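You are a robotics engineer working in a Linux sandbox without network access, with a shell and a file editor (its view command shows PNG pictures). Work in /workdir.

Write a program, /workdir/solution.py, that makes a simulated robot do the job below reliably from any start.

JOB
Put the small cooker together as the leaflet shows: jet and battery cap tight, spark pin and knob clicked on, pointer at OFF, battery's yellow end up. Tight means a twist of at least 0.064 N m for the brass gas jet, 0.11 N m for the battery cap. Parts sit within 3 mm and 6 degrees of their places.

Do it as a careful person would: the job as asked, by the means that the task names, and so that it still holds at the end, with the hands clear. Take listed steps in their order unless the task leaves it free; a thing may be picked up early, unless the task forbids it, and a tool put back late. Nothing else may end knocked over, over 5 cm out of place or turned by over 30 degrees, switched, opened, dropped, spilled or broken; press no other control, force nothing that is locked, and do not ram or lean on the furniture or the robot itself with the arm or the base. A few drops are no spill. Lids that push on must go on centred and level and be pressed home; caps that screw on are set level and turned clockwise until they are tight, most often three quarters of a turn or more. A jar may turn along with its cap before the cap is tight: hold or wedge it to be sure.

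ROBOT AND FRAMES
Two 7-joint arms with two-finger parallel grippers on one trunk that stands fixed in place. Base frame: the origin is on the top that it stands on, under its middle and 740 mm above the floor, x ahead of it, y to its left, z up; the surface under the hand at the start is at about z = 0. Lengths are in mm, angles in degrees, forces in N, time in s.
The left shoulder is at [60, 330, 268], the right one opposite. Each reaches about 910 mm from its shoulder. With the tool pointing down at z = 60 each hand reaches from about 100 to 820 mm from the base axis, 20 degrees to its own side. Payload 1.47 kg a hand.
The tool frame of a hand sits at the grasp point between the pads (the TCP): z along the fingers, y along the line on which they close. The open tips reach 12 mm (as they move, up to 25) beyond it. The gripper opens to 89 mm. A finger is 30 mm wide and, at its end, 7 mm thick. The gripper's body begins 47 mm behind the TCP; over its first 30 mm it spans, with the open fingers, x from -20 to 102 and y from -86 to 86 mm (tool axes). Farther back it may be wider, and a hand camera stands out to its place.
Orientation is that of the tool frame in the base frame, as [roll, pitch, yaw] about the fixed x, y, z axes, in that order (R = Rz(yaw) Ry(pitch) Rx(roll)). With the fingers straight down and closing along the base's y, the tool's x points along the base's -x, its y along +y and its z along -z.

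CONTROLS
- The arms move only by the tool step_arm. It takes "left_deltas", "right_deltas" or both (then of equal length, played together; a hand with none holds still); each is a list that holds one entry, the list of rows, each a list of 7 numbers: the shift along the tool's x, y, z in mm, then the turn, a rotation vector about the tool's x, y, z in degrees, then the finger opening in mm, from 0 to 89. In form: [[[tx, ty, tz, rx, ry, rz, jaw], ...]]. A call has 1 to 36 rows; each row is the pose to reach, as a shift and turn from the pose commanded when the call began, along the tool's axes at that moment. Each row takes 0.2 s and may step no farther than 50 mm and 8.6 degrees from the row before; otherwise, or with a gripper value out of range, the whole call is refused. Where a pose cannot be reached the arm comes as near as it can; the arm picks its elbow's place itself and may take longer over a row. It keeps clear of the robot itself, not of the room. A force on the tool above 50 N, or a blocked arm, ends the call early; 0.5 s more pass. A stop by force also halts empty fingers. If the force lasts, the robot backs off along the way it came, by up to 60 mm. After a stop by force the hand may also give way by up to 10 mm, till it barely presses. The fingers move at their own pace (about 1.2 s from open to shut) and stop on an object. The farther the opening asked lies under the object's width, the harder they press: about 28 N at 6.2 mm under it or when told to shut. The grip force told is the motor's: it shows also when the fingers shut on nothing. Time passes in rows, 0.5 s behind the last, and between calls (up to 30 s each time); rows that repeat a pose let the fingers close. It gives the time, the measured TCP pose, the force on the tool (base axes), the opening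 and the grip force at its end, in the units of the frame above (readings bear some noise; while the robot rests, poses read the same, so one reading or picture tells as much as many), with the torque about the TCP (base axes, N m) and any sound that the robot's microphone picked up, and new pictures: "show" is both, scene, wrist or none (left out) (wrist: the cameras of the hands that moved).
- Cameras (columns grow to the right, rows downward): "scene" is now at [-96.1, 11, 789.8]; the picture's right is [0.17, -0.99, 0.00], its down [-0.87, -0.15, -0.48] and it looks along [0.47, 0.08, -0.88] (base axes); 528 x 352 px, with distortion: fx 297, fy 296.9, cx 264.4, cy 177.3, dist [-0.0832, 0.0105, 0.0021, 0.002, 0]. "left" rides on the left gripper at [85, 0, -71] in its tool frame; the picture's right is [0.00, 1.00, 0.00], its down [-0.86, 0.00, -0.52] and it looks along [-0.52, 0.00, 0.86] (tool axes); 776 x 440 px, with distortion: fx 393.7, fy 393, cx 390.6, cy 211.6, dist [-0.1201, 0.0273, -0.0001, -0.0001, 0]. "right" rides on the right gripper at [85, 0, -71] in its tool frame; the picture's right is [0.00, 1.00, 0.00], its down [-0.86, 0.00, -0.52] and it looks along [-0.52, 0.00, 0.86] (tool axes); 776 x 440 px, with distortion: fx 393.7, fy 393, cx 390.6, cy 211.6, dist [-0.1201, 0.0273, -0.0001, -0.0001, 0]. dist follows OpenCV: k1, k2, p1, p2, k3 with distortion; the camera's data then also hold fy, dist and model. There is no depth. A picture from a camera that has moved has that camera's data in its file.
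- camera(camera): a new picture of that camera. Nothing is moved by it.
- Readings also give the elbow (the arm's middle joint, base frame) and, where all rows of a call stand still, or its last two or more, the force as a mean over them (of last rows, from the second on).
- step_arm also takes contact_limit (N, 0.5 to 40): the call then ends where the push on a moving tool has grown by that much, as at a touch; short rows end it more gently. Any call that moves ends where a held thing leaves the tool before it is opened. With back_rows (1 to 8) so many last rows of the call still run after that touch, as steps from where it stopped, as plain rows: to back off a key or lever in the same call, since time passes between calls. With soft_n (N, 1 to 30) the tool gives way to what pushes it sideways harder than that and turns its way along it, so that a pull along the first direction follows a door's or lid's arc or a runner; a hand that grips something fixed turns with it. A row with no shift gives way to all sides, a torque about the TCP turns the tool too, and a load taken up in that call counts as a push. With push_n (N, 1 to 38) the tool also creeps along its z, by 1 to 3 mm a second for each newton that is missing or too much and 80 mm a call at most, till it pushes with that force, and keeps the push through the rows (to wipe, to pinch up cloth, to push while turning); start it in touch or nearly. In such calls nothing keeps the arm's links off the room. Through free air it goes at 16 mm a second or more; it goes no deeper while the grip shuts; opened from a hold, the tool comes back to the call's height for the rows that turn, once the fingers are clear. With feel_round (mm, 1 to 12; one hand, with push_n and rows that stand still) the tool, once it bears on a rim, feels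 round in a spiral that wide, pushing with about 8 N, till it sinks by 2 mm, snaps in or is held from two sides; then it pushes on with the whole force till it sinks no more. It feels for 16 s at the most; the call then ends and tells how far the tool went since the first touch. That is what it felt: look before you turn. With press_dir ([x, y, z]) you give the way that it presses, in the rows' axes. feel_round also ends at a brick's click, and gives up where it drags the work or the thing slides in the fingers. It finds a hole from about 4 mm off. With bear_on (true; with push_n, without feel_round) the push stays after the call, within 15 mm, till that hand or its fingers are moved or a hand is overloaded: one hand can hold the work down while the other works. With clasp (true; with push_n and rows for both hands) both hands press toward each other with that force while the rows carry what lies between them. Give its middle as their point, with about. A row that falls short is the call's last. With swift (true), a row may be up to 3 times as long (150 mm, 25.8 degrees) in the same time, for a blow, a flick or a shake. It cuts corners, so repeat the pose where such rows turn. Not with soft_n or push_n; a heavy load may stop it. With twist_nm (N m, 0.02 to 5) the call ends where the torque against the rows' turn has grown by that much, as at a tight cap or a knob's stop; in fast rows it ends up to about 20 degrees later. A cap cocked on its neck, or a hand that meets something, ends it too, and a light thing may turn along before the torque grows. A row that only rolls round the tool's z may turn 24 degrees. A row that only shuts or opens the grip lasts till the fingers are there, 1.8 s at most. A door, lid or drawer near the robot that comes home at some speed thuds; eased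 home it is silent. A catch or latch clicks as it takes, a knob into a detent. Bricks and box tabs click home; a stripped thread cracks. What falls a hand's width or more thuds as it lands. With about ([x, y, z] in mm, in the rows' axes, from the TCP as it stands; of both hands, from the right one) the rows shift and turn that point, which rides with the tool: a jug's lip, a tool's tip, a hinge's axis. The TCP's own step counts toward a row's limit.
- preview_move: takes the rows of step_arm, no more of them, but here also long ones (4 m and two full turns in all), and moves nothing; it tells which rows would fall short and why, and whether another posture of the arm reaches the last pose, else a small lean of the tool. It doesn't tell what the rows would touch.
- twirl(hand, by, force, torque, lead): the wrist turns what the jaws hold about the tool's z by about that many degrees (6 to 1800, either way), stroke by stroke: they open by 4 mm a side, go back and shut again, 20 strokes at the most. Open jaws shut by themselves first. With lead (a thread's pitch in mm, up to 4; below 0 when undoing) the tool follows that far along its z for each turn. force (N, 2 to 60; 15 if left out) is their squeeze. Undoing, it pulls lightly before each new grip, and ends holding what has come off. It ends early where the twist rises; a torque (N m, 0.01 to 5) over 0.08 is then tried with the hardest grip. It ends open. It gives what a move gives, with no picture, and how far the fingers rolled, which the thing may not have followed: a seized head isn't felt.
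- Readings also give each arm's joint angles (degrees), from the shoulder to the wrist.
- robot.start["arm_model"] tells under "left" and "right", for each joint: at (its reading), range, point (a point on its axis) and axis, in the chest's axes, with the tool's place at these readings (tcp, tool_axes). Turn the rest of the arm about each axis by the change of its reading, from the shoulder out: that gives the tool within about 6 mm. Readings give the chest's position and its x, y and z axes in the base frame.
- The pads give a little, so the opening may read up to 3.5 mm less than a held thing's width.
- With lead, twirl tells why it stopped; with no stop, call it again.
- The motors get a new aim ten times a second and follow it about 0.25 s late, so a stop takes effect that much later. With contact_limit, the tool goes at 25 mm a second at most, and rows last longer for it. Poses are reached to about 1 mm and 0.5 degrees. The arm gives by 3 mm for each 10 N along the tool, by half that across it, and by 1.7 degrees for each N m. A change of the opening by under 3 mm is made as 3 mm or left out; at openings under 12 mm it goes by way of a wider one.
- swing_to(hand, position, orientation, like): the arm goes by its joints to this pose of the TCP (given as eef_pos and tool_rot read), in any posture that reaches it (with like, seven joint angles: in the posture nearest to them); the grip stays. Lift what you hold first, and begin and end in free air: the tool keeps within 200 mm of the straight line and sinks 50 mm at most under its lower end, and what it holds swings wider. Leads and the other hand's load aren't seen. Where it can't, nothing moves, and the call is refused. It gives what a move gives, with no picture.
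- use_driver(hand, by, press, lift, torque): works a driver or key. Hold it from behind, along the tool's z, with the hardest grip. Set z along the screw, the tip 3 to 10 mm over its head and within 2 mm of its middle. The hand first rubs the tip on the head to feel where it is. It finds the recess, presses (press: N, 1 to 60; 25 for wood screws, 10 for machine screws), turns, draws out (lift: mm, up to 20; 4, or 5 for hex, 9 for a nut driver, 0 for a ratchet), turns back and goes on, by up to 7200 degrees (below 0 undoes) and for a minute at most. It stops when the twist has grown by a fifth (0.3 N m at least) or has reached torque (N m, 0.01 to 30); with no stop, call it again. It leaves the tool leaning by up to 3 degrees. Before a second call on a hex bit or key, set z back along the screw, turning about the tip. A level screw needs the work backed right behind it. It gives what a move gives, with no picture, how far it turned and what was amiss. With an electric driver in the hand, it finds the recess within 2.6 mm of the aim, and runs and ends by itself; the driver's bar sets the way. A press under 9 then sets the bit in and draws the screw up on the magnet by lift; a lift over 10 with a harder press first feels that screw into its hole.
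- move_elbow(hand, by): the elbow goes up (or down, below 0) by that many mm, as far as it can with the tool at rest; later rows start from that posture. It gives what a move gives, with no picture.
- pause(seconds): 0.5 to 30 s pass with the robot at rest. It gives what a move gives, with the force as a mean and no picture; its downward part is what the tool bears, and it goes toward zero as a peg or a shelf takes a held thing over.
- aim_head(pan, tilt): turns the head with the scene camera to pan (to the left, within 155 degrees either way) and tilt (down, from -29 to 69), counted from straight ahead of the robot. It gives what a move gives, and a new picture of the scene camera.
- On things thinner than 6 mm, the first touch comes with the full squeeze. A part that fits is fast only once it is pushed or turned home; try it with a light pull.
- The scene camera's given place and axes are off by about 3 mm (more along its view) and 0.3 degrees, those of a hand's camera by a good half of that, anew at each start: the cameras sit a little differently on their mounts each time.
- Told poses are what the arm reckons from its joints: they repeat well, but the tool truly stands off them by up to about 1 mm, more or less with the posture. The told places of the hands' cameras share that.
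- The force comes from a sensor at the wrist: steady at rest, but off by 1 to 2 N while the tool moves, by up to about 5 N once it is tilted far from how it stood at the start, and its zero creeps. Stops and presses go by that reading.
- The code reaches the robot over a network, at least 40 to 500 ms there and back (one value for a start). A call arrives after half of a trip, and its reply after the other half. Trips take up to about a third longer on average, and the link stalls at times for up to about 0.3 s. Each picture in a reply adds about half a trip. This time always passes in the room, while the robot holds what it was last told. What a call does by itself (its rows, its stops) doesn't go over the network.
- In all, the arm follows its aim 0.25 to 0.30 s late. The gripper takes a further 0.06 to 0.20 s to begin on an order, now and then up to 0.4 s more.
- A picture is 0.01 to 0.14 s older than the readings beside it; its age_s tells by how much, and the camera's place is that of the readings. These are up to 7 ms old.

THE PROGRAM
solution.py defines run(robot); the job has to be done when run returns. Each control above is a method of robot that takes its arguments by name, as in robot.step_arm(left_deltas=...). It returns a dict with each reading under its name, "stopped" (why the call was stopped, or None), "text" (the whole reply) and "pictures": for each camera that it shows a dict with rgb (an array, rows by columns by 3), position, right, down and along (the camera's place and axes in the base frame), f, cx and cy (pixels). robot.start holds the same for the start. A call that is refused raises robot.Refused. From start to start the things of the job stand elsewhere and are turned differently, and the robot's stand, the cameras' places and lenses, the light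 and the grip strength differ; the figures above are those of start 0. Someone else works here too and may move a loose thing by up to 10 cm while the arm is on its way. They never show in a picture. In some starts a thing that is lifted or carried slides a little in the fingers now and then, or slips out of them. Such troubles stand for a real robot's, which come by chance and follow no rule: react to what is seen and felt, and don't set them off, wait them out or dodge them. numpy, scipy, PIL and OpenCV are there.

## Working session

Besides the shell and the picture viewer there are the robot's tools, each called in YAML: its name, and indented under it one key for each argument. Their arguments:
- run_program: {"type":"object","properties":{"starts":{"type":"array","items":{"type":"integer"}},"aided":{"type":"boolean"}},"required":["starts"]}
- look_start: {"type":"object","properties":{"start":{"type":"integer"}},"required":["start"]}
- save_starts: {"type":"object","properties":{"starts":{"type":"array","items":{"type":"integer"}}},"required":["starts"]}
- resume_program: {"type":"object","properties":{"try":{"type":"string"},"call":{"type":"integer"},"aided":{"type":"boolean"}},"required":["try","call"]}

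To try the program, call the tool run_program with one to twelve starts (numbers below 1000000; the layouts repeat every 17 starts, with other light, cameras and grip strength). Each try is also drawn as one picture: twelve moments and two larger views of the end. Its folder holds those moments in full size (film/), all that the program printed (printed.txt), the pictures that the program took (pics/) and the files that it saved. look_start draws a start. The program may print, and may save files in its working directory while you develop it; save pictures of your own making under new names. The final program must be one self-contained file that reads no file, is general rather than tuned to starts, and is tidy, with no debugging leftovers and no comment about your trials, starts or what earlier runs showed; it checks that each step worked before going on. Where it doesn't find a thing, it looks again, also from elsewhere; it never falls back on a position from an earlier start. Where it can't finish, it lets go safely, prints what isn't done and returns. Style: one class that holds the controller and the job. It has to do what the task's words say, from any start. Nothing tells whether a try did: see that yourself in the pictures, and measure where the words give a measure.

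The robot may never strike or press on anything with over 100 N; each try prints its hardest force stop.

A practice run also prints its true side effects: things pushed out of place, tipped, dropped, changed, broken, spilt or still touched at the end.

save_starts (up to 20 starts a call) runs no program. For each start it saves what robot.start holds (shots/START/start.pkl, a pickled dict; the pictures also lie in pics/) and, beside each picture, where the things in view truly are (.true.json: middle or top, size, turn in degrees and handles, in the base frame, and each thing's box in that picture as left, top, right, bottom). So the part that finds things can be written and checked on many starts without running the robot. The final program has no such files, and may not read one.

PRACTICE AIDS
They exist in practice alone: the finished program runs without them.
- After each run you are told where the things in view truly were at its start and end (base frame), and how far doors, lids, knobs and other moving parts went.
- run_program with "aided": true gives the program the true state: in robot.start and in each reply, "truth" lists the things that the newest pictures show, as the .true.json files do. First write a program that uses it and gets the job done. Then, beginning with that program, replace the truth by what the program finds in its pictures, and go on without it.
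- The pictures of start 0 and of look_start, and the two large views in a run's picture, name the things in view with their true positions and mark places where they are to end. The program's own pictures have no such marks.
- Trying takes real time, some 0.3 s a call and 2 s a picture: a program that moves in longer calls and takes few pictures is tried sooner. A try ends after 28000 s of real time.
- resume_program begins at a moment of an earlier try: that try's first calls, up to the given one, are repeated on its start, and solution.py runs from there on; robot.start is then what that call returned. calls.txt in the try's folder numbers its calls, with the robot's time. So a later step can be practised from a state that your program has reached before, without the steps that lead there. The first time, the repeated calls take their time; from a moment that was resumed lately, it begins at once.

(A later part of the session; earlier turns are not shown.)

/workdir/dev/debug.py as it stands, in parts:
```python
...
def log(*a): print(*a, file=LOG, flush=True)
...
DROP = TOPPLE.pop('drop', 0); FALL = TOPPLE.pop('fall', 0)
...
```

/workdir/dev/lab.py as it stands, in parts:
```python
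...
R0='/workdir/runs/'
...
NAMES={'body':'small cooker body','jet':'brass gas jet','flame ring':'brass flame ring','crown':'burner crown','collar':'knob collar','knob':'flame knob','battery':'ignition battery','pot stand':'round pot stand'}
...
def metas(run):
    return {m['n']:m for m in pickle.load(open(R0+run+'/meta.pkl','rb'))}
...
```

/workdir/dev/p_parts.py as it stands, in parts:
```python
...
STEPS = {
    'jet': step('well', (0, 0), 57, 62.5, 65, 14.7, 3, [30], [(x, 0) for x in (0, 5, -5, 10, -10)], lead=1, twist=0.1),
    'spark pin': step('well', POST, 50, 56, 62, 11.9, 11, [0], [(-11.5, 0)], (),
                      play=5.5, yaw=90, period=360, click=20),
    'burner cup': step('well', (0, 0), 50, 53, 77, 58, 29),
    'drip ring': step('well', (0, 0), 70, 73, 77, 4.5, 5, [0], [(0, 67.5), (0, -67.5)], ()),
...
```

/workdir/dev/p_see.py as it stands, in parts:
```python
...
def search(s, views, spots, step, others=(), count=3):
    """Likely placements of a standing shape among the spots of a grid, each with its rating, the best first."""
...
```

```bash
cd /workdir/dev; grep -v "^   #" ../runs/047_start208/log.txt | cut -c1-170 | head -70
```

```text
  see body 0.64 True [322.  121.   -1.3] yaw-92.7 tilt0.0 err [-1.  -2.4 -1.3] yaw0.3 truetilt 0 [4, 7, 11, 14, 18, 21, 24, 27]
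  calibrated right [1.12, 1.74, -1.67, 0.05, 0.02, -0.01] err [-0.2 -0.3  0. ] yaw0.1 truetilt 0
  calibrated left [-0.08, 1.19, 1.85, -0.09, 0.06, 0.04] err [-0.4 -0.2  0. ] yaw0.4 truetilt 0
  see tray 0.77 True [353.5 389.5   1. ] yaw89.9 tilt0.0  [4, 7, 11, 14, 18, 21, 24, 27]
  see other tray 0.69 True [ 355.5 -241.7   -0.9] yaw89.9 tilt0.0  [4, 7, 11, 14, 18, 21, 24, 27]
  see pot stand 0.72 True [398.7 390.    3.3] yaw0.0 tilt0.0 err [ 0.7 -0.  -0.7] yaw0.0 truetilt 0 [4, 7, 11, 14, 18, 21, 24, 27]
  see drip ring 0.70 True [ 409.1 -211.5    2.6] yaw0.0 tilt0.0 err [ 1.1 -1.5 -1.4] yaw0.0 truetilt 0 [4, 7, 11, 14, 18, 21, 24, 27]
  see collar 0.88 True [ 289.1 -166.5    2.9] yaw-0.0 tilt0.0 err [ 0.1 -0.5 -1.1] yaw0.0 truetilt 0 [4, 7, 11, 14, 18, 21, 24, 27]
  see flame ring 0.82 True [255.1 412.    3.3] yaw-0.0 tilt0.0 err [ 0.1  0.  -0.7] yaw-0.0 truetilt 0 [4, 7, 11, 14, 18, 21, 24, 27]
  see burner cup 0.72 True [ 84.  458.    0.1] yaw-0.0 tilt0.0 err [-0.  -0.   0.1] yaw0.0 truetilt 0 [4, 7, 11, 14, 18, 21, 24, 27]
  see battery cap 0.79 True [ 247.4 -325.6    4.2] yaw0.0 tilt0.0 err [-0.6 -0.6  0.2] yaw0.0 truetilt 0 [4, 7, 11, 14, 18, 21, 24, 27]
  see crown 0.80 True [253.5 308.1   3.3] yaw0.0 tilt0.0 err [ 0.5  0.1 -0.7] yaw-0.0 truetilt 0 [4, 7, 11, 14, 18, 21, 24, 27]
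  look_at [ 312.6 -326.     4.1] {'knob': [np.float64(0.6), np.float64(0.25), np.float64(0.22)], 'battery': [np.float64(0.56)], 'jet': [np.float64(0.59), np.float64(0.28)
  see jet 0.63 True [ 313.  -325.     3.8] yaw30.1 tilt0.0 err [-0.  -0.  -0.2] yaw0.1 truetilt 0 [75, 78]
  look_at [   8.3 -525.5   -0. ] {'knob': [np.float64(0.6), np.float64(0.25), np.float64(0.22)], 'battery': [np.float64(0.56)], 'spark pin': [np.float64(0.34), np.float64
  TRAVEL False right [-114.  -64.   -0.  169.   -0.   74.  111.] [ -96.  -69.   -3.  171.   -3.   78. -141.]
  see spark pin 0.05 False [  19.  -549.9    0.1] yaw0.0 tilt0.0 err [-364.  -224.9   -3.9] yaw0.0 truetilt 0 [82, 85]
  look_at [ 380.1 -322.7    4.1] {'knob': [np.float64(0.6), np.float64(0.25), np.float64(0.22)], 'battery': [np.float64(0.56)], 'spark pin': [np.float64(0.27)]}
  TRAVEL False right [ -3. -32.  -1. 154.  -0.  58. 132.] [-131.  -68.   -4.  171.   -3.   78.   93.]
  TRAVEL False right [  7. -21.  -2. 146.  -1.  55. -39.] [-131.  -68.   -4.  171.   -3.   78.   93.]
  TRAVEL False right [-15. -42.   1. 160.   1.  62. 120.] [-131.  -68.   -4.  171.   -3.   78.   93.]
  TRAVEL False right [ 16. -10.  -4. 136.  -1.  54. -33.] [-131.  -68.   -4.  171.   -3.   78.   93.]
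  TRAVEL False right [ -3. -21.   0. 146.   0.  55.  42.] [-131.  -68.   -4.  171.   -3.   78.   93.]
  TRAVEL False right [   6.  -32.    0.  154.    0.   58. -129.] [-131.  -68.   -4.  171.   -3.   78.   93.]
  TRAVEL False right [ -8. -11.  -1. 137.  -0.  54.  36.] [-131.  -68.   -4.  171.   -3.   78.   93.]
  TRAVEL False right [  18.  -41.   -1.  160.   -1.   61. -117.] [-131.  -68.   -4.  171.   -3.   78.   93.]
  TRAVEL False right [-12. -47.   0. 143.   0.  84.  78.] [-131.  -68.   -4.  171.   -3.   78.   93.]
  TRAVEL False right [-12. -47.   0. 143.   0.  84. -12.] [-131.  -68.   -4.  171.   -3.   78.   93.]
  TRAVEL False right [-12. -47.   0. 143.   0.  84.  33.] [-131.  -68.   -4.  171.   -3.   78.   93.]
  TRAVEL False right [ -8. -35.  -1. 136.  -0.  79.  36.] [-131.  -68.   -4.  171.   -3.   78.   93.]
  TRAVEL False right [ -8. -35.  -1. 136.  -0.  79.  -9.] [-131.  -68.   -4.  171.   -3.   78.   93.]
  TRAVEL False right [ -8. -35.  -1. 136.  -0.  79.  81.] [-131.  -68.   -4.  171.   -3.   78.   93.]
  TRAVEL False right [ -8. -35.  -1. 136.  -0.  79. 126.] [-131.  -68.   -4.  171.   -3.   78.   93.]
  TRAVEL False right [-12. -47.   0. 143.   0.  84. -57.] [-131.  -68.   -4.  171.   -3.   78.   93.]
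  TRAVEL False right [ -8. -35.  -1. 136.  -0.  79. -54.] [-131.  -68.   -4.  171.   -3.   78.   94.]
  TRAVEL False right [ -12.  -47.    0.  143.    0.   84. -102.] [-131.  -68.   -4.  171.   -3.   78.   94.]
  TRAVEL False right [ -8. -35.  -1. 136.  -0.  79. -99.] [-131.  -68.   -4.  171.   -3.   78.   94.]
  TRAVEL False right [ -12.  -47.    0.  143.    0.   84. -147.] [-131.  -68.   -4.  171.   -3.   78.   94.]
  TRAVEL False right [  -8.  -35.   -1.  136.   -0.   79. -144.] [-131.  -68.   -4.  171.   -3.   78.   94.]
  TRAVEL False right [-12. -47.   0. 143.   0.  84. 168.] [-131.  -68.   -4.  171.   -3.   78.   94.]
  TRAVEL False right [-15. -35.   4. 136.   2.  79. 168.] [-131.  -68.   -4.  171.   -3.   78.   94.]
  TRAVEL False right [ -92.  -18.   67.  111. -163.  -77.   60.] [-131.  -68.   -4.  171.   -3.   78.   94.]
  TRAVEL False right [ -8. -30.   9. 130.  -9. 108. 153.] [-131.  -68.   -4.  171.   -3.   78.   93.]
  TRAVEL False right [-17. -26.   6. 127.  -3. 109. 168.] [-131.  -68.   -4.  171.   -3.   78.   93.]
  TRAVEL False right [-55. -29.  26. 126.   8. 111. 171.] [-131.  -68.   -4.  171.   -3.   78.   93.]
  TRAVEL False right [  1. -61.  20. 149. -14.  97.  99.] [-131.  -68.   -4.  171.   -3.   78.   93.]
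  TRAVEL False right [ -75.  -42.   15.  137.   24.  112. -153.] [-131.  -68.   -4.  171.   -3.   78.   93.]
  TRAVEL False right [-35.   4.  39.  98. -14. 107. 159.] [-131.  -68.   -4.  171.   -3.   78.   93.]
  TRAVEL False right [ 20.   8. -28.  93.  -1. 110. 171.] [-131.  -68.   -4.  171.   -3.   78.   93.]
  TRAVEL False right [ -24.    6.   10.   95.    5.  110. -168.] [-131.  -68.   -4.  171.   -3.   78.   93.]
  TRAVEL False right [ -8. -61.  -4. 159.   3.  52. -12.] [-131.  -68.   -4.  171.   -3.   78.   93.]
  TRAVEL False right [  0. -24.  14. 129. -25.  83. 108.] [-131.  -68.   -4.  171.   -3.   78.   93.]
  TRAVEL False right [-117.  -43.   60.  116.   50.  118. -153.] [-131.  -68.   -4.  171.   -3.   78.   93.]
  TRAVEL False right [  54.   10.  -39.   94.   26.  103. -141.] [-131.  -68.   -4.  171.   -3.   78.   93.]
  TRAVEL False right [  33.   18.  -11.   80.   16.  111. -156.] [-131.  -68.   -4.  171.   -3.   78.   93.]
  TRAVEL False right [  28.   23.    6.   72.    2.  116. -171.] [-131.  -68.   -4.  171.   -3.   78.   93.]
  TRAVEL False right [ 23.  13.  31.  90. -25. 105. 144.] [-131.  -68.   -4.  171.   -3.   78.   93.]
  TRAVEL False right [ 43. -34.   5. 142. -25.  53.  60.] [-131.  -68.   -4.  171.   -3.   78.   93.]
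  TRAVEL False right [ 23. -26.  -6. 134.  30.  65. -84.] [-131.  -68.   -4.  171.   -3.   78.   93.]
  TRAVEL False right [  39.  -23.   -9.  127.   22.   94. -126.] [-131.  -68.   -4.  171.   -3.   78.   93.]
  TRAVEL False right [  44.  -13.   -8.  116.   16.  101. -144.] [-131.  -68.   -4.  171.   -3.   78.   93.]
  TRAVEL False right [  34.   -6.    9.  108.   10.  107. -162.] [-131.  -68.   -4.  171.   -3.   78.   93.]
  TRAVEL False right [ 56.  -7.  11. 110. -11. 105. 156.] [-131.  -68.   -4.  171.   -3.   78.   93.]
  TRAVEL False right [ 25. -62.   2. 155.  30.  75. -69.] [-131.  -68.   -4.  171.   -3.   78.   93.]
  TRAVEL False right [ 36. -62.  33. 149.   3.  70.  57.] [-131.  -68.   -4.  171.   -3.   78.   93.]
  see knob 0.65 True [ 269.2 -250.3    3.7] yaw54.0 tilt0.0 err [ 1.2 -0.3 -0.3] yaw4.0 truetilt 0 [88, 91, 94, 97]
  TRAVEL False right [-19. -19.   5. 144. -18.  80. 147.] [-131.  -68.   -4.  171.   -3.   78.   93.]
  TRAVEL False right [-35. -12.  11. 137. -10.  84. 159.] [-131.  -68.   -4.  171.   -3.   78.   93.]
  TRAVEL False right [-11. -62.  11. 173. -23.  67.  93.] [-131.  -68.   -4.  171.   -3.   78.   93.]
  TRAVEL False right [  3. -63. -43. 158. 150. -49. 165.] [-131.  -68.   -4.  171.   -3.   78.   93.]
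```

```bash
cd /workdir/dev; cat > t45.py <<'E'
exec(open('/workdir/dev/lab.py').read())
import re
for d in sorted(glob.glob(R0+sys.argv[1]+'_*')):
    run=os.path.basename(d); L=open(d+'/log.txt').read().split('\n'); M=metas(run); print(run)
    for i,l in enumerate(L):
        if l.startswith('  FALL') or l.startswith('  DROP'):
            name=[k for k in STEPS if l[7:].startswith(k+' ')][-1]; n=int(re.match(r'\s+#(\d+)',L[i+1])[1]); z=re.search(r'\[(.*?)\]',L[i+1])[1].split()
            end=next((j for j in range(i,len(L)) if L[j].startswith('STEP')),len(L)); fail=any('FAILED' in x for x in L[i:end])
            t=next((M[k]['truth'][NAMES.get(name,name)] for k in sorted(M) if k>n and NAMES.get(name,name) in M[k]['truth']),None)
            if fail or t is None or t['tilt']>3: print('  ',l[7:],z,t and (t['centre'],t['tilt']),'FAILED'*fail)
E
python3 t45.py 047
```

```text
047_start204
   burner cup carry 7 8 ['255.9', '290.1', '189.8'] ([401.0, 291.0, 26.0], 70) 
047_start206
   burner cup lift 5 7 ['146.', '472.4', '190.3'] ([218.0, 623.0, 21.0], 180) FAILED
   flame ring lift 4 7 ['259.5', '368.9', '174.2'] ([250.0, 365.0, 14.0], 0) FAILED
   crown lift 7 7 ['274.5', '282.5', '175.7'] ([257.0, 174.0, 9.0], 180) FAILED
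047_start208
047_start210
   jet carry 5 8 ['315.9', '-5.1', '168.4'] ([344.0, -62.0, 11.0], 90) 
   spark pin lift 4 6 ['386.4', '-214.4', '175.8'] ([397.0, -199.0, 10.0], 90) FAILED
   burner cup carry 2 8 ['78.3', '462.6', '189.8'] ([137.0, 446.0, 21.0], 180) FAILED
   drip ring carry 4 8 ['318.4', '144.1', '169.6'] ([367.0, -15.0, 43.0], 29) FAILED
   flame ring carry 5 8 ['294.9', '265.8', '171.1'] ([285.0, 450.0, 14.0], 0) FAILED
   crown lift 3 7 ['254.5', '413.', '173.9'] ([248.0, 413.0, 13.0], 0) FAILED
   collar carry 2 8 ['177.6', '137.5', '166.3'] ([144.0, -26.0, 5.0], 180) 
   battery lift 3 7 ['452.9', '-225.2', '203.1'] ([473.0, -232.0, 20.0], 116) FAILED
047_start212
   jet lift 6 7 ['266.9', '-396.4', '170.9'] ([290.0, -385.0, 11.0], 90) 
   burner cup lift 2 8 ['84.', '525.2', '196.6'] ([-4.0, 420.0, 21.0], 180) FAILED
   drip ring carry 2 8 ['295.4', '-122.7', '170.'] ([360.0, -276.0, 15.0], 4) 
   flame ring lift 6 7 ['203.3', '330.6', '173.8'] ([199.0, 332.0, 14.0], 0) FAILED
   crown lift 4 7 ['199.3', '265.2', '173.7'] ([200.0, 266.0, 13.0], 0) FAILED
047_start214
047_start216
   spark pin carry 2 8 ['324.', '-112.6', '176.4'] ([313.0, -293.0, 10.0], 91) 
   burner cup lift 4 8 ['134.9', '510.4', '197.2'] ([224.0, 459.0, 25.0], 180) FAILED
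   flame ring lift 2 7 ['197.5', '397.7', '172.1'] ([197.0, 398.0, 14.0], 0) FAILED
   crown lift 4 6 ['203.2', '325.7', '173.1'] ([196.0, 332.0, 13.0], 0) FAILED
   collar lift 2 7 ['182.1', '-159.5', '164.9'] ([181.0, -158.0, 13.0], 10) 
   battery cap lift 7 7 ['255.6', '-315.1', '183.4'] ([272.0, -344.0, 21.0], 90) 
047_start218
   burner cup lift 3 7 ['85.2', '641.', '189.3'] ([173.0, 597.0, 21.0], 180) FAILED
   flame ring carry 6 8 ['166.1', '385.4', '173.8'] ([183.0, 410.0, 16.0], 19) FAILED
   crown lift 6 6 ['259.1', '412.8', '173.6'] ([254.0, 407.0, 13.0], 0) FAILED
   battery lift 4 7 ['454.4', '-240.7', '202.7'] ([408.0, -257.0, 11.0], 90) 
```

```bash
cd /workdir/dev; ./lg 034 6 "burner cup" 30 all | cut -c1-170; ./lg 047 216 "burner cup" 30 all | cut -c1-170;  grep -n "" ../runs/047_start208/log.txt | sed -n '88,112p' | cut -c1-190
```

```text
STEP burner cup call 160 real 494
 plan burner cup m 0.8 to [318.3 143.3 50.2] left [-0. 0. 50.2] lean 0 cost 535 0.5s
 #161 t334 r swing [360.4 -372.4 299.5] yaw-90 F [-0.1 0. -0.4] Tz0.01 w88.7 [-9 -35 1 136 0 79 -99]
 #162 t336 l swing [355.2 277.3 239.5] yaw42 F [-0.4 0.2 -0.2] Tz0.02 w88.7 [10 -34 1 146 0 69 -128]
 #163 t338 l swing [541.6 264. 369.9] yaw90 tilt65 F [-2. -1.9 0.2] Tz0.33 w88.7 [27 -29 -12 143 85 4 -138]
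 #164 t341 l swing [266.5 293.6 209.7] yaw-174 F [-0.2 0.2 0.3] Tz0.01 w88.7 [48 -24 -28 140 167 -61 -146]
 #165 t344 l swing [61.9 484.5 190.7] yaw-90 F [-0.2 0.2 -0.1] Tz-0.01 w88.7 [-61 -33 -18 152 169 -60 -160]
 #166 t345 l [62. 484.6 190.7] yaw-90 F [-0.3 0.3 -0.3] Tz0.00 w66.7 
 #167 look
 see burner cup 0.87 True [61.5 484.8 -0.1] err [0.5 -0.2 -0.1] tt 0 [167]
 #168 t347 l [61.4 485.2 83.4] yaw-90 F [-0.5 0. -0.1] Tz0.01 w66.7 
 #169 look
 see burner cup 0.83 True [61.5 484.7 -0.1] err [0.5 -0.3 -0.1] tt 0 [167, 169]
 #170 t350 l [61.1 484.9 50.1] yaw-90 F [-0.2 0.1 0. ] Tz0.01 w66.7 {cl6} 
 #171 look
 see burner cup 0.80 True [61.5 484.8 -0.1] err [0.5 -0.2 -0.1] tt 0 [167, 169, 171]
 #172 t351 l [61.2 484.9 50.3] yaw-90 F [-0.4 -0.1 0.2] Tz0.00 w58.0 
 grip burner cup True
 #173 t353 l [62. 484.9 65.7] yaw-90 F [-0.2 -0.1 -0.8] Tz0.01 w58.0 {cl10} 
 #174 t355 l [61.5 485. 159. ] yaw-90 F [0. 0.6 -0.1] Tz0.00 w19.2 STOP e held thing left the tool; the commanded pose is now the measured one 
 #175 t357 l [61.5 484.8 159. ] yaw-90 F [-0.2 -0.1 0.1] Tz0.00 w66.7 
 #176 t358 l [61. 484.8 178.7] yaw-90 F [-0.2 -0.1 -0.3] Tz0.01 w66.7 
 #177 t359 l [61.1 485.2 199. ] yaw-90 F [-0.3 0. 0. ] Tz0.01 w66.7 
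 #178 t360 l [61.1 485.2 198.9] yaw-90 F [-0.2 0.1 -0.3] Tz0.01 w88.7 
 #179 look
 see burner cup 0.14 False [61.6 485.1 159. ] yaw90.0 tilt179.9 err [39.7 2.1 181. ] tt 68 [179]
 see burner cup 0.20 False [31.3 490.7 -0.1] err [9.3 7.7 21.9] tt 68 [179]
 see burner cup 0.20 False [19.2 487.6 0.4] err [-2.8 4.6 22.4] tt 68 [179]
 see burner cup 0.15 False [32. 480.2 -0.3] err [10. -2.8 21.7] tt 68 [179]
 #180 t364 l swing [261.7 517.5 178.5] yaw-25 tilt31 F [0.8 1.3 0. ] Tz0.12 w88.7 [-60 16 45 124 148 -74 -22]
STEP burner cup call 295 real 715
 plan burner cup m 0.8 to [304.8 94.1 50. ] left [18. 0. 49.8] lean 22 cost 626 2.6s
 #296 t707 l swing [135.8 511.3 197.1] yaw-111 tilt22 F [0.2 0. -1.2] Tz0.01 w88.8 [-68 -35 0 151 0 85 1] 
 #297 t709 l [135.8 511.3 197.1] yaw-111 tilt22 F [0.3 0.2 -1.4] Tz0.01 w66.7 
 #298 look
 see burner cup 0.77 True [113.1 454.4 -0. ] yaw-171.3 err [0.1 -0.6 -0. ] tt 0 [298]
 #299 t712 l [118.3 466.5 80.9] yaw-111 tilt22 F [0.4 0.1 -0.9] Tz0.00 w66.7 
 #300 look
 see burner cup 0.72 True [113. 454.3 -0.1] yaw-171.3 err [0. -0.7 -0.1] tt 0 [298, 300]
 #301 t715 l [112.9 456.1 52.9] yaw-111 tilt22 F [0.4 0.2 -0.9] Tz0.00 w66.7 {cl6} [-67 -29 -2 175 0 56 1] 
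 #302 look
 see burner cup 0.69 True [113. 454.3 -0. ] yaw-171.3 err [-0. -0.7 -0. ] tt 0 [298, 300, 302]
 #303 t718 l [113.3 455.9 53.1] yaw-111 tilt22 F [0.6 -0.3 -0.5] Tz0.00 w58.1 [-67 -29 -1 175 0 56 1] 
 grip burner cup True
 #304 t720 l [113.6 455.4 68.5] yaw-111 tilt22 F [0.2 0.1 -2.1] Tz0.00 w58.1 {cl10} [-66 -34 -2 174 0 62 1] 
 FALL burner cup lift 4 8
 #305 t723 l [134.9 510.4 197.2] yaw-111 tilt22 F [0.2 0. -1. ] Tz0.01 w63.2 
 #306 t724 l [134.9 510.3 197.1] yaw-111 tilt22 F [0.3 0.2 -1.1] Tz0.02 w70.5 
 #307 t727 l [134.9 510.3 197.1] yaw-111 tilt22 F [0.1 0.2 -1. ] Tz0.02 w0.0 
 #308 t729 l [134.9 510.3 197. ] yaw-111 tilt22 F [0.1 0.1 -1.2] Tz0.02 w66.7 
 #309 t731 l [134.8 510.3 197. ] yaw-111 tilt22 F [0.2 0.2 -1.4] Tz0.01 w88.8 
 #310 look
 see burner cup 0.12 False [128.4 511.1 0.1] LYING [224.0, 459.0, 25.0] yaw -119.0 tilt 180 [310]
 look_at [177.6 494.3 4.1] {'burner cup': [0.35, np.float64(0.53), np.float64(0.49), np.float64(0.41), np.float64(0.21), np.float64(0.2), np.float64(0
 #311 t736 l swing [202.5 518.6 180.1] yaw-135 F [0.4 0.2 -1.4] Tz0.01 w88.8 [-55 -48 2 163 2 65 -10] 
 #312 t737 l [202.2 518.7 180.1] yaw-135 F [0.5 0.3 -1. ] Tz0.01 w88.8 
 #313 look
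 #314 t741 l swing [202.4 469.4 180.4] yaw135 F [0.5 0.5 -1.3] Tz0.01 w88.8 [-44 -60 0 168 0 72 -89] 
 #315 t742 l [202.4 469.5 180.4] yaw135 F [0.4 0.3 -1.1] Tz0.01 w88.8 
 #316 look
88:   #75 look
89:   #76 t147 r swing [ 337.1 -351.8  179.8] yaw135 tilt0 F [-0.2 -0.1  0.1] Tz0.00 w88.7     [ -3 -37  -2 157  -1  59  42] 
90:   #77 t148 r step_ [ 337.1 -351.6  179.8] yaw135 tilt0 F [-0.2  0.   0.1] Tz0.00 w88.7      
91:   #78 look
92:  see jet 0.63 True [ 313.  -325.     3.8] yaw30.1 tilt0.0 err [-0.  -0.  -0.2] yaw0.1 truetilt 0 [75, 78]
93:  look_at [   8.3 -525.5   -0. ] {'knob': [np.float64(0.6), np.float64(0.25), np.float64(0.22)], 'battery': [np.float64(0.56)], 'spark pin': [np.float64(0.34), np.float64(0.27), np.float6
94:   #79 t151 r swing [ 354.9 -277.8  240.2] yaw-120 tilt0 F [-0.2 -0.3 -0.1] Tz0.01 w88.7     [  9 -35   1 146   1  69 -51] 
95:   #80 t154 r swing [  33.5 -500.6  179.6] yaw-135 tilt0 F [-0.1 -0.2  0.1] Tz0.00 w88.7     [ -96  -69   -3  171   -3   78 -141] 
96:   #81 t155 r step_ [  33.7 -500.7  179.7] yaw-135 tilt0 F [-0.1 -0.2  0.1] Tz0.00 w88.7      
97:   #82 look
98:  TRAVEL False right [-114.  -64.   -0.  169.   -0.   74.  111.] [ -96.  -69.   -3.  171.   -3.   78. -141.]
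99:   #83 t160 r swing [ -62.3 -455.2  180.1] yaw-45 tilt0 F [ 0.4 -0.3  0.3] Tz0.02 w88.7     [-131  -68   -4  171   -3   78   94] 
100:   #84 t161 r step_ [ -62.2 -455.2  180.1] yaw-45 tilt0 F [ 0.5 -0.3  0.2] Tz0.02 w88.7      
101:   #85 look
102:  see spark pin 0.05 False [  19.  -549.9    0.1] yaw0.0 tilt0.0 err [-364.  -224.9   -3.9] yaw0.0 truetilt 0 [82, 85]
103:  look_at [ 380.1 -322.7    4.1] {'knob': [np.float64(0.6), np.float64(0.25), np.float64(0.22)], 'battery': [np.float64(0.56)], 'spark pin': [np.float64(0.27)]}
104:  TRAVEL False right [ -3. -32.  -1. 154.  -0.  58. 132.] [-131.  -68.   -4.  171.   -3.   78.   93.]
105:  TRAVEL False right [  7. -21.  -2. 146.  -1.  55. -39.] [-131.  -68.   -4.  171.   -3.   78.   93.]
106:  TRAVEL False right [-15. -42.   1. 160.   1.  62. 120.] [-131.  -68.   -4.  171.   -3.   78.   93.]
107:  TRAVEL False right [ 16. -10.  -4. 136.  -1.  54. -33.] [-131.  -68.   -4.  171.   -3.   78.   93.]
108:  TRAVEL False right [ -3. -21.   0. 146.   0.  55.  42.] [-131.  -68.   -4.  171.   -3.   78.   93.]
109:  TRAVEL False right [   6.  -32.    0.  154.    0.   58. -129.] [-131.  -68.   -4.  171.   -3.   78.   93.]
110:  TRAVEL False right [ -8. -11.  -1. 137.  -0.  54.  36.] [-131.  -68.   -4.  171.   -3.   78.   93.]
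111:  TRAVEL False right [  18.  -41.   -1.  160.   -1.   61. -117.] [-131.  -68.   -4.  171.   -3.   78.   93.]
112:  TRAVEL False right [-12. -47.   0. 143.   0.  84.  78.] [-131.  -68.   -4.  171.   -3.   78.   93.]
```

```bash
cd /workdir/dev; ./lg 047 210 "spark pin" 75 all | grep -v "see body\|look$" | sed -n 8,70p | cut -c1-170; grep -h "table" ../runs/047_start210/log.txt; grep -n "ELBOW -4[6-9]\|ELBOW -5" ../runs/047_start210/log.txt | head -5 | cut -c1-200
```

```text
 see spark pin 0.56 True [382.4 -225.3 4. ] yaw-79.5 err [-0.6 -0.3 0. ] tt 0 [329, 331]
 #332 t638 r [386. -214.5 39.5] yaw-109 F [0.1 -0.3 0.2] Tz0.01 w16.6 {cl6} 
 see spark pin 0.53 True [382.5 -225.6 3.9] yaw-79.5 err [-0.5 -0.6 -0.1] tt 0 [329, 331, 333]
 #334 t640 r [386.1 -214.4 39.7] yaw-109 F [0.3 -0.3 0.4] Tz0.01 w11.5 
 grip spark pin True
 #335 t642 r [385.8 -214.4 55.9] yaw-109 F [0.2 -0.4 0.1] Tz0.00 w11.5 {cl10} 
 FALL spark pin lift 4 6
 #336 t644 r [386.4 -214.4 175.8] yaw-109 F [0.1 -0.4 -0.1] Tz0.01 w16.6 
 #337 t645 r [386.4 -214.4 175.7] yaw-109 F [0.2 -0.5 0. ] Tz0.00 w23.7 
 #338 t646 r [386.4 -214.4 175.7] yaw-109 F [0.2 -0.3 0. ] Tz0.00 w0.0 
 #339 t648 r [386.4 -214.4 175.7] yaw-109 F [0.2 -0.4 0. ] Tz0.00 w16.6 
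 #340 t650 r [386.4 -214.4 175.6] yaw-109 F [0.2 -0.3 0. ] Tz0.00 w88.3 
 see spark pin 0.09 False [382.3 -225.3 4. ] yaw-79.5 LYING [397.0, -199.0, 10.0] yaw -170.0 tilt 90 [341]
 see spark pin 0.66 True [396.7 -198.7 4.2] yaw100.6 LYING [397.0, -199.0, 10.0] yaw -170.0 tilt 90 [341]
 plan spark pin lies m 0.8 to [402.9 75.5 91. ] right [1.5 -0. 26.9] lean 0 cost 384 0.8s
 #342 t654 r swing [397. -199.8 166.9] yaw-79 F [0.2 -0.5 0.2] Tz0.00 w88.3 [16 -16 5 144 2 52 -81] 
 #343 t655 r [397. -199.9 166.8] yaw-79 F [0.2 -0.4 0.2] Tz0.01 w49.6 
 see spark pin 0.75 True [396.6 -198.9 4. ] yaw99.9 LYING [397.0, -199.0, 10.0] yaw -170.0 tilt 90 [344]
 #345 t657 r [396.4 -200.5 86.4] yaw-80 F [0.2 -0.6 0.2] Tz0.00 w17.6 
 see spark pin 0.78 True [396.5 -198.8 4. ] yaw100.0 LYING [397.0, -199.0, 10.0] yaw -170.0 tilt 90 [344, 346]
 #347 t661 r [396.7 -200.5 30.6] yaw-80 F [0. -0.3 0.3] Tz0.01 w17.6 {cl6} 
 see spark pin 0.66 True [396.6 -198.8 4.1] yaw100.3 LYING [397.0, -199.0, 10.0] yaw -170.0 tilt 90 [344, 346, 348]
 #349 t663 r [396.7 -200.5 30.7] yaw-80 F [0.1 -0.3 0.3] Tz0.01 w12.2 
 grip spark pin True
 #350 t664 r [396.3 -200.4 46.8] yaw-80 F [0.3 -0.4 0. ] Tz0.00 w12.2 {cl10} 
 #351 t666 r [396.5 -200.3 166.7] yaw-80 F [0. -0.4 0. ] Tz0.00 w12.2 
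 #352 t667 r [396.3 -200.4 166.5] yaw-80 F [0.3 -0.5 0.1] Tz0.00 w12.2 
 #353 t669 l swing [359.9 539.2 299.6] yaw90 F [-0.6 -0.3 -0.7] Tz0.01 w89.0 [-36 -22 1 127 0 75 -125] 
 #354 t672 r swing [355.5 -278.1 239.8] yaw153 F [0.2 -0.3 0.1] Tz0.01 w12.2 [2 -35 7 146 4 69 33] 
 #355 t674 r swing [327.5 -185.9 226.3] yaw170 tilt40 F [-0.6 -0.5 0.1] Tz0.08 w12.2 [42 -16 10 137 -29 84 78] 
 refused 356 swing_to
 #357 t675 r swing [297.5 -50.9 227.5] yaw-161 tilt66 F [-0.6 -0.8 0.7] Tz0.15 w11.5 [64 0 19 134 -55 91 112] 
 refused 358 swing_to
 #359 t676 r swing [236.4 35.5 225.5] yaw-145 tilt77 F [-0.4 -0.8 0.9] Tz0.15 w11.5 [78 8 21 132 -67 95 130] 
 refused 360 swing_to
 #361 t678 r swing [327.9 -193.4 230.4] yaw105 tilt39 F [-0.4 -0.5 0. ] Tz0.05 w12.2 [32 -18 16 138 -26 84 131] 
 #362 t680 r swing [355.4 -278.5 239.5] yaw48 F [0.1 -0.4 0.1] Tz0.01 w12.2 [0 -35 8 146 5 69 138] 
 #363 t682 r swing [328.1 -186.8 226.5] yaw98 tilt40 F [-0.4 -0.6 0.1] Tz0.07 w12.2 [43 -16 9 138 -30 84 140] 
 refused 364 swing_to
 #365 t683 r swing [297.5 -50.8 227.3] yaw136 tilt66 F [-0.7 -0.6 0.4] Tz0.15 w12.2 [65 0 18 134 -55 92 144] 
 refused 366 swing_to
 #367 t684 r swing [237.4 35.1 224.9] yaw160 tilt77 F [-0.9 -0.5 0.6] Tz0.12 w12.2 [79 8 20 132 -67 95 145] 
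 refused 368 swing_to
 TRAVEL False right [92. 16. 22. 130. -80. 98. 147.] [79. 8. 20. 132. -67. 95. 145.]
 #369 t686 r swing [329.1 -193.1 229.9] yaw154 tilt38 F [-0.3 -0.6 -0.1] Tz0.06 w12.2 [34 -17 15 137 -27 84 90] 
 #370 t688 r swing [355. -278.2 239.9] yaw137 F [0.1 -0.2 -0.1] Tz0.00 w12.2 [1 -35 7 146 5 69 49] 
 #371 t691 r swing [541.9 -264.9 374.8] yaw112 tilt64 F [0.1 -0.1 0.7] Tz0.05 w12.2 STOP earm on something outside); the commanded pose is now the mea
 TRAVEL False right [60. 19. -41. 131. 103. 90. -144.] [14. -28. -3. 143. 77. 11. 10.]
 #372 t705 r [542.4 -264.3 32.7] yaw112 tilt63 F [1.5 0.4 4.1] Tz0.08 w11.5 {cl4} STOP 
 #373 t707 r [543.6 -263.9 35.1] yaw112 tilt63 F [1.9 0.8 4.8] Tz0.02 w16.6 
 #374 t708 r [541.2 -264.8 52.7] yaw112 tilt63 F [-0.5 -0.5 0.3] Tz0.04 w17.6 
 #375 t709 r [541.6 -264.6 188.3] yaw112 tilt63 F [0.2 -0.2 0.8] Tz0.06 w17.6 
 plan spark pin m 0.8 to [325.3 107.7 50.1] None 0.4s
 plan spark pin m 0.8 to [340. -200. 4.] None 0.3s
 look_at [552. -238.6 0. ] {'spark pin': [0.35]}
 #376 t715 r swing [481.5 -309.5 180.2] yaw45 F [0.1 -0.1 0. ] Tz0.00 w17.6 [-1 -6 4 132 0 54 138] 
 #377 t717 r [481.6 -309.4 180.3] yaw45 F [0.1 -0.1 -0.1] Tz0.00 w88.3 
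 #379 t720 r swing [355. -277.9 239.8] yaw174 F [0.3 -0.2 0.2] Tz0.01 w88.3 [2 -35 6 146 4 69 12] 
 #380 t723 r swing [481.1 -167.4 179.8] yaw-45 F [0.1 -0.2 0.3] Tz0.00 w88.3 [9 0 12 125 0 55 -114] 
 #381 t724 r [481.1 -167.8 180. ] yaw-45 F [0.1 -0.2 0.4] Tz0.00 w88.3 
  table -478 847.5886379092483 524.3743001363453
```

```bash
cd /workdir/dev; for s in 204 206 210 212 214 216 218; do echo == $s; awk '/^STEP/{st=$2" "$3} /STOP/ && !/contact_limit/ && !/twirl/ {print st, $0}' ../runs/047_start$s/log.txt | sed 's/  */ /g' | cut -c1-230 | head -8; done
```

```text
== 204
== 206
== 210
jet call #160 t264 r swing [ 542.4 -269.5 374.1] yaw111 tilt65 F [ 0.2 -0.5 0.6] Tz0.10 w16.6 STOP earm on something outside); the commanded pose is now the measured one [ 18 -29 -6 143 80 7 5] 
jet call #169 t284 r swing [ 445.4 -273.6 236.2] yaw-64 tilt6 F [ 0.3 -0.6 -0.2] Tz0.02 w88.3 STOP earm on something outside); the commanded pose is now the measured one [ 24 -16 -17 131 2 65 -110] 
jet call #245 t428 r swing [ 330.3 -196.7 210.4] yaw137 tilt34 F [-0.4 -0.9 0.3] Tz0.09 w16.3 STOP hand): the arm was blocked; the commanded pose is now the measured one [ 28 -36 20 156 -26 61 101] 
spark pin #371 t691 r swing [ 541.9 -264.9 374.8] yaw112 tilt64 F [ 0.1 -0.1 0.7] Tz0.05 w12.2 STOP earm on something outside); the commanded pose is now the measured one [ 14 -28 -3 143 77 11 10] 
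spark pin #455 t911 r swing [ 416.3 -202.6 247.2] yaw-67 tilt5 F [ 0.2 0. -0.1] Tz0.00 w88.3 STOP hand): the arm was blocked; the commanded pose is now the measured one [ 28 -18 -10 132 2 66 -96] 
drip ring #779 t1644 r swing [ 413. -211.2 253.9] yaw-70 tilt4 F [0.6 0.2 0.3] Tz-0.01 w88.3 STOP hand): the arm was blocked; the commanded pose is now the measured one [ 25 -20 -8 132 2 67 -94] 
pot stand #1413 t2756 l step_ [435.3 455.1 158.8] yaw136 tilt0 F [-1. -0.7 -0.9] Tz0.06 w0.0 STOP e held thing left the tool; the commanded pose is now the measured one 
== 212
flame ring #542 t1405 l step_ [205.2 332.9 124.7] yaw-176 tilt0 F [ 0.1 0.7 -0.6] Tz0.03 w12.8 STOP e held thing left the tool; the commanded pose is now the measured one 
== 214
== 216
== 218
drip ring #379 t910 r step_ [ 399.2 -195.6 141.2] yaw172 tilt0 F [ 0.6 0.1 -0.2] Tz0.01 w0.0 STOP e held thing left the tool; the commanded pose is now the measured one 
flame ring #427 t986 l swing [179.2 397.5 193.3] yaw-82 tilt13 F [-1.3 4.3 -0.5] Tz-0.48 w88.7 STOP s are from after the stop); the commanded pose is now the measured one [ 13 -102 -39 168 -30 105 107] 
crown call #570 t1214 l step_ [260.2 409.9 118.1] yaw-157 tilt0 F [ 0.2 -0.9 -0.6] Tz0.01 w8.0 STOP e held thing left the tool; the commanded pose is now the measured one [ 1 -53 -27 173 -26 58 21] 
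```

```bash
cd /workdir/runs; ls 047_start210; grep -E "^ *(160|169|245|371|455|779)\b" 047_start210/calls.txt | cut -c1-420; grep -E "^ *(42[4-8])\b" 047_start218/calls.txt | cut -c1-420; grep -B8 -A3 "#427 " 047_start218/log.txt | cut -c1-220 | sed 's/  */ /g'; grep -B6 -A2 "#245 \|#455 \|#779 " 047_start210/log.txt | cut -c1-220 | sed 's/  */ /g'
```

```text
calls.txt
film
film.png
log.txt
meta.pkl
pics
printed.txt
solution.py
state_battery.pkl
state_batterycap.pkl
state_burnercup.pkl
state_collar.pkl
state_crown.pkl
state_dripring.pkl
state_flamering.pkl
state_jet.pkl
state_knob.pkl
state_potstand.pkl
state_sparkpin.pkl
160 280.3 s step_arm
169 297.9 s camera
245 460.4 s step_arm
371 765.2 s swing_to
455 974.6 s swing_to
779 1688.3 s step_arm
424 981.8 s step_arm
425 983.4 s step_arm
426 983.5 s camera
427 986.1 s swing_to
428 987.3 s step_arm
 #422 t980 l step_ [166.1 385.4 173.6] yaw-83 tilt12 F [ 0.1 -0.7 -0.2] Tz0.00 w65.9 
 #423 t981 l step_ [166.2 385.8 175.6] yaw-83 tilt12 F [ 0.2 -1. -0.3] Tz0.00 w65.9 
 #424 t982 l step_ [166.1 385.7 175.5] yaw-83 tilt12 F [ 0.1 -0.9 -0.3] Tz0.00 w65.9 
 #425 t983 l step_ [167.4 385.5 173. ] yaw-84 tilt13 F [ 6. 3.7 -8.9] Tz-0.35 w86.5 
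 #426 look
 see flame ring 0.11 False [166.1 395.5 -0.2] yaw-0.0 tilt0.0 err [-16.9 -14.5 2.8] yaw0.0 truetilt 19 [426]
 see flame ring 0.81 True [185.7 410. 6.4] yaw0.1 tilt18.3 err [-0.3 0. 9.4] yaw0.0 truetilt 19 [426]
 plan flame ring m 0.8 to [364.5 109.8 84.1] left [10.9 0. 32.3] lean 22 cost 794 1.5s
 #427 t986 l swing [179.2 397.5 193.3] yaw-82 tilt13 F [-1.3 4.3 -0.5] Tz-0.48 w88.7 STOP s are from after the stop); the commanded pose is now the measured one [ 13 -102 -39 168 -30 105 107] 
 TRAVEL False left [ -74. -13. 5. 146. -167. -63. 153.] [ 13. -102. -39. 168. -30. 105. 107.]
 #428 t987 l step_ [179.1 396.9 191.9] yaw-80 tilt12 F [ 0.1 -0.8 -0.4] Tz0.01 w65.9 
 plan flame ring m 2.3 to [364.5 109.8 84.1] left [10.9 0. 32.3] lean 22 cost 794 1.3s
 #240 t424 r swing [ 326.1 -166.6 224.5] yaw118 tilt43 F [-0.7 -1.2 -0.2] Tz0.12 w16.6 [ 51 -14 6 137 -33 85 131] 
 refused 241 swing_to it found no way there; nothing moved
 #242 t425 r swing [289.5 -35.8 225.4] yaw152 tilt67 F [-1. -1.2 0.3] Tz0.23 w16.3 [ 62 1 24 133 -56 91 139] 
 refused 243 swing_to it found no way there; nothing moved
 refused 244 swing_to it found no way there; nothing moved
 TRAVEL False right [100. 16. 15. 130. -79. 96. 147.] [ 62. 1. 24. 133. -56. 91. 139.]
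 #245 t428 r swing [ 330.3 -196.7 210.4] yaw137 tilt34 F [-0.4 -0.9 0.3] Tz0.09 w16.3 STOP hand): the arm was blocked; the commanded pose is now the measured one [ 28 -36 20 156 -26 61 101] 
 TRAVEL False right [ 62. 20. -43. 131. 103. 91. -144.] [ 28. -36. 20. 156. -26. 61. 101.]
 #246 t436 r step_ [ 330.2 -196.9 35.9] yaw137 tilt34 F [-0.7 -1. 0.1] Tz0.11 w14.7 {'contact_limit': 4} STOP ommanded pose now lies on the row's line, as far along as the tool got 
--
 #452 t904 r swing [363.6 -6.3 179.7] yaw-45 tilt0 F [0.3 0.1 0.2] Tz0.00 w88.3 [ 82 -2 -34 127 -2 54 -87] 
 #453 t905 r step_ [363.7 -6.4 179.8] yaw-45 tilt0 F [ 0.4 0. -0.1] Tz0.00 w88.3 
 #454 look
 see spark pin 0.17 False [409.2 -26.2 3.9] yaw0.2 tilt0.0 LYING [596.0, -236.0, 6.0] yaw 15.0 tilt 90 [451, 454]
 see spark pin 0.15 False [396.7 -26.9 3.8] yaw7.6 tilt0.0 LYING [596.0, -236.0, 6.0] yaw 15.0 tilt 90 [451, 454]
 look_at [267.8 29.9 69.5] {'spark pin': [np.float64(0.22), np.float64(0.21), np.float64(0.39)]}
 #455 t911 r swing [ 416.3 -202.6 247.2] yaw-67 tilt5 F [ 0.2 0. -0.1] Tz0.00 w88.3 STOP hand): the arm was blocked; the commanded pose is now the measured one [ 28 -18 -10 132 2 66 -96] 
 TRAVEL False right [-10. -35. 1. 136. 1. 79. -99.] [ 28. -18. -10. 132. 2. 66. -96.]
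 #456 t913 l swing [292.4 54.5 179.8] yaw-135 tilt0 F [-0.6 -0.4 0.4] Tz0.01 w89.0 [ 42 -18 8 144 3 54 92] 
--
 #776 t1640 r swing [344.6 11.5 179.7] yaw-45 tilt0 F [0.3 0. 0. ] Tz0.00 w88.3 [ 80 -2 -29 127 -1 55 -84] 
 #777 t1641 r step_ [345.1 11.4 179.8] yaw-45 tilt0 F [0.5 0. 0.1] Tz0.00 w88.3 
 #778 look
 see drip ring 0.16 False [363.4 -21.5 5.3] yaw0.0 tilt0.0 err [-3.6 -6.5 5.3] yaw0.0 truetilt 29 [775, 778]
 see drip ring 0.16 False [369.2 -34.5 3.9] yaw-0.0 tilt0.0 err [ 2.2 -19.5 3.9] yaw0.0 truetilt 29 [775, 778]
 see drip ring 0.15 False [343.4 -22.8 4.3] yaw0.0 tilt0.0 err [-23.6 -7.8 4.3] yaw0.0 truetilt 29 [775, 778]
 #779 t1644 r swing [ 413. -211.2 253.9] yaw-70 tilt4 F [0.6 0.2 0.3] Tz-0.01 w88.3 STOP hand): the arm was blocked; the commanded pose is now the measured one [ 25 -20 -8 132 2 67 -94] 
 TRAVEL False right [-10. -35. 1. 136. 1. 79. -99.] [ 25. -20. -8. 132. 2. 67. -94.]
 #780 t1646 l swing [283.4 402.3 184.8] yaw25 tilt31 F [-0.9 -0.9 0. ] Tz-0.01 w89.0 [ 2 -17 -22 140 -2 86 -171] 
```

```bash
cd /workdir/dev; sed -n 60,109p p_kin.py; cat t25.py | head -50; grep -l "swing.*STOP" ../runs/0[34]*/log.txt
```

```text
    flat = np.array([1, 0, 1])
    return SimpleNamespace(
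        sign=np.sign(np.sum(axes, axis=1)), limits=np.array(m['range']), shoulder=points[0],
        upper=(points[3] - points[0]) * flat, fore=(points[4] - points[3]) * flat,
        hand=(R @ m['tcp'] + t - points[4]) * flat, tool=R @ np.array(m['tool_axes']).T)


def forward(arm, q):
    """TCP, tool axes, elbow and wrist for one posture or an array of them."""
    q = np.moveaxis(q * arm.sign, -1, 0)
    R3 = turn(2, q[0]) @ turn(1, q[1]) @ turn(2, q[2])
    R4 = R3 @ turn(1, q[3])
    R6 = R4 @ turn(2, q[4]) @ turn(1, q[5])
    elbow = arm.shoulder + R3 @ arm.upper
    wrist = elbow + R4 @ arm.fore
    return wrist + R6 @ arm.hand, R6 @ turn(2, q[6]) @ arm.tool, elbow, wrist


def postures(arm, tool):
    """The postures within the joint limits that reach a pose, sampled over the last joint."""
    q7 = np.arange(-171.0, 172, 3)
    R6 = tool[:3, :3] @ arm.tool.T @ turn(2, -q7)
    span = tool[:3, 3] - R6 @ arm.hand - arm.shoulder
    u, a, b = unit(span), norm(arm.upper), norm(arm.fore)
    found = []
    with np.errstate(invalid='ignore', divide='ignore'):
        q4 = np.degrees(np.arccos((norm(span) ** 2 - a * a - b * b) / (2 * a * b)))
        q4 += bearing(arm.upper[::-2]) - bearing(arm.fore[::-2])
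        lean = bearing((arm.upper + turn(1, q4) @ arm.fore)[:, ::-2])
        along = np.sum(u * R6[:, :, 1], axis=1)
        across = R6[:, :, 1] - along[:, None] * u
        c = (-along / np.tan(np.radians(q4 - lean)) / norm(across))[:, None]
        for elbow_side in (1, -1):
            v = c * unit(across) + elbow_side * np.sqrt(1 - c * c) * np.cross(u, unit(across))
            R3 = np.stack([v, np.cross(u, v), u], -1) @ turn(1, -lean)
            M = (R3 @ turn(1, q4)).transpose(0, 2, 1) @ R6
            q5, q6 = np.arctan2(-M[:, 0, 1], M[:, 1, 1]), np.arctan2(-M[:, 2, 0], M[:, 2, 2])
            for s in (1, -1):
                q1, q3 = np.arctan2(s * R3[:, 1, 2], s * R3[:, 0, 2]), np.arctan2(s * R3[:, 2, 1], -s * R3[:, 2, 0])
                q = np.degrees([q1, s * np.arccos(R3[:, 2, 2]), q3, np.radians(q4), q5, q6, np.radians(q7)])
                found.append(q.T * arm.sign)
        q = np.vstack(found)
        return q[np.all((q > arm.limits[:, 0] + 3) & (q < arm.limits[:, 1] - 3), axis=1)]


def change(a, b):
    """Cost of going from one posture to others; changing over the wrist tips what the hand holds."""
    return 0.3 * np.abs(b - a).max(-1) + 120 * (np.round(a[..., 4] / 180) != np.round(b[..., 4] / 180))


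import sys,pickle,glob,time,os
src=open('/workdir/solution.py').read().split('# ======== development')[0]; exec(src)
np.set_printoptions(precision=0,suppress=True)
from multiprocessing import Pool
def cooker(pk):
    n,sv=pickle.load(open(pk,'rb')); c=Cooker.__new__(Cooker); vars(c).update(sv); c.barred=[]; c.shapes=dict(SHAPES); c.done={}; c.handled=set(); return c
def one(d):
    c=cooker(d+'/state_jet.pkl'); t=d[-2:]
    for name,st in STEPS.items():
        p=c.plan(name,st.holds,turns(c.seat(name),st.period),0.8)
        if p is None: t+=' %s:NONE'%name
        else:
            cost=min(k for k,_ in p[2]); lean=180-tilt_of(p[1])
            t+=' '+(p[0][0] if cost<450 and lean<1 else '[%s %s %d L%d]'%(name,p[0][0],cost,round(lean)))
        c.count_in(name,st.seat)
    return t
if __name__=='__main__':
    for t in Pool(2).map(one,sorted(glob.glob('/workdir/runs/%s_start*'%sys.argv[1]))): print(t)
../runs/035_start2/log.txt
../runs/035_start5/log.txt
../runs/038_start118/log.txt
../runs/041_start120/log.txt
../runs/046_start143/log.txt
../runs/047_start210/log.txt
../runs/047_start218/log.txt
```

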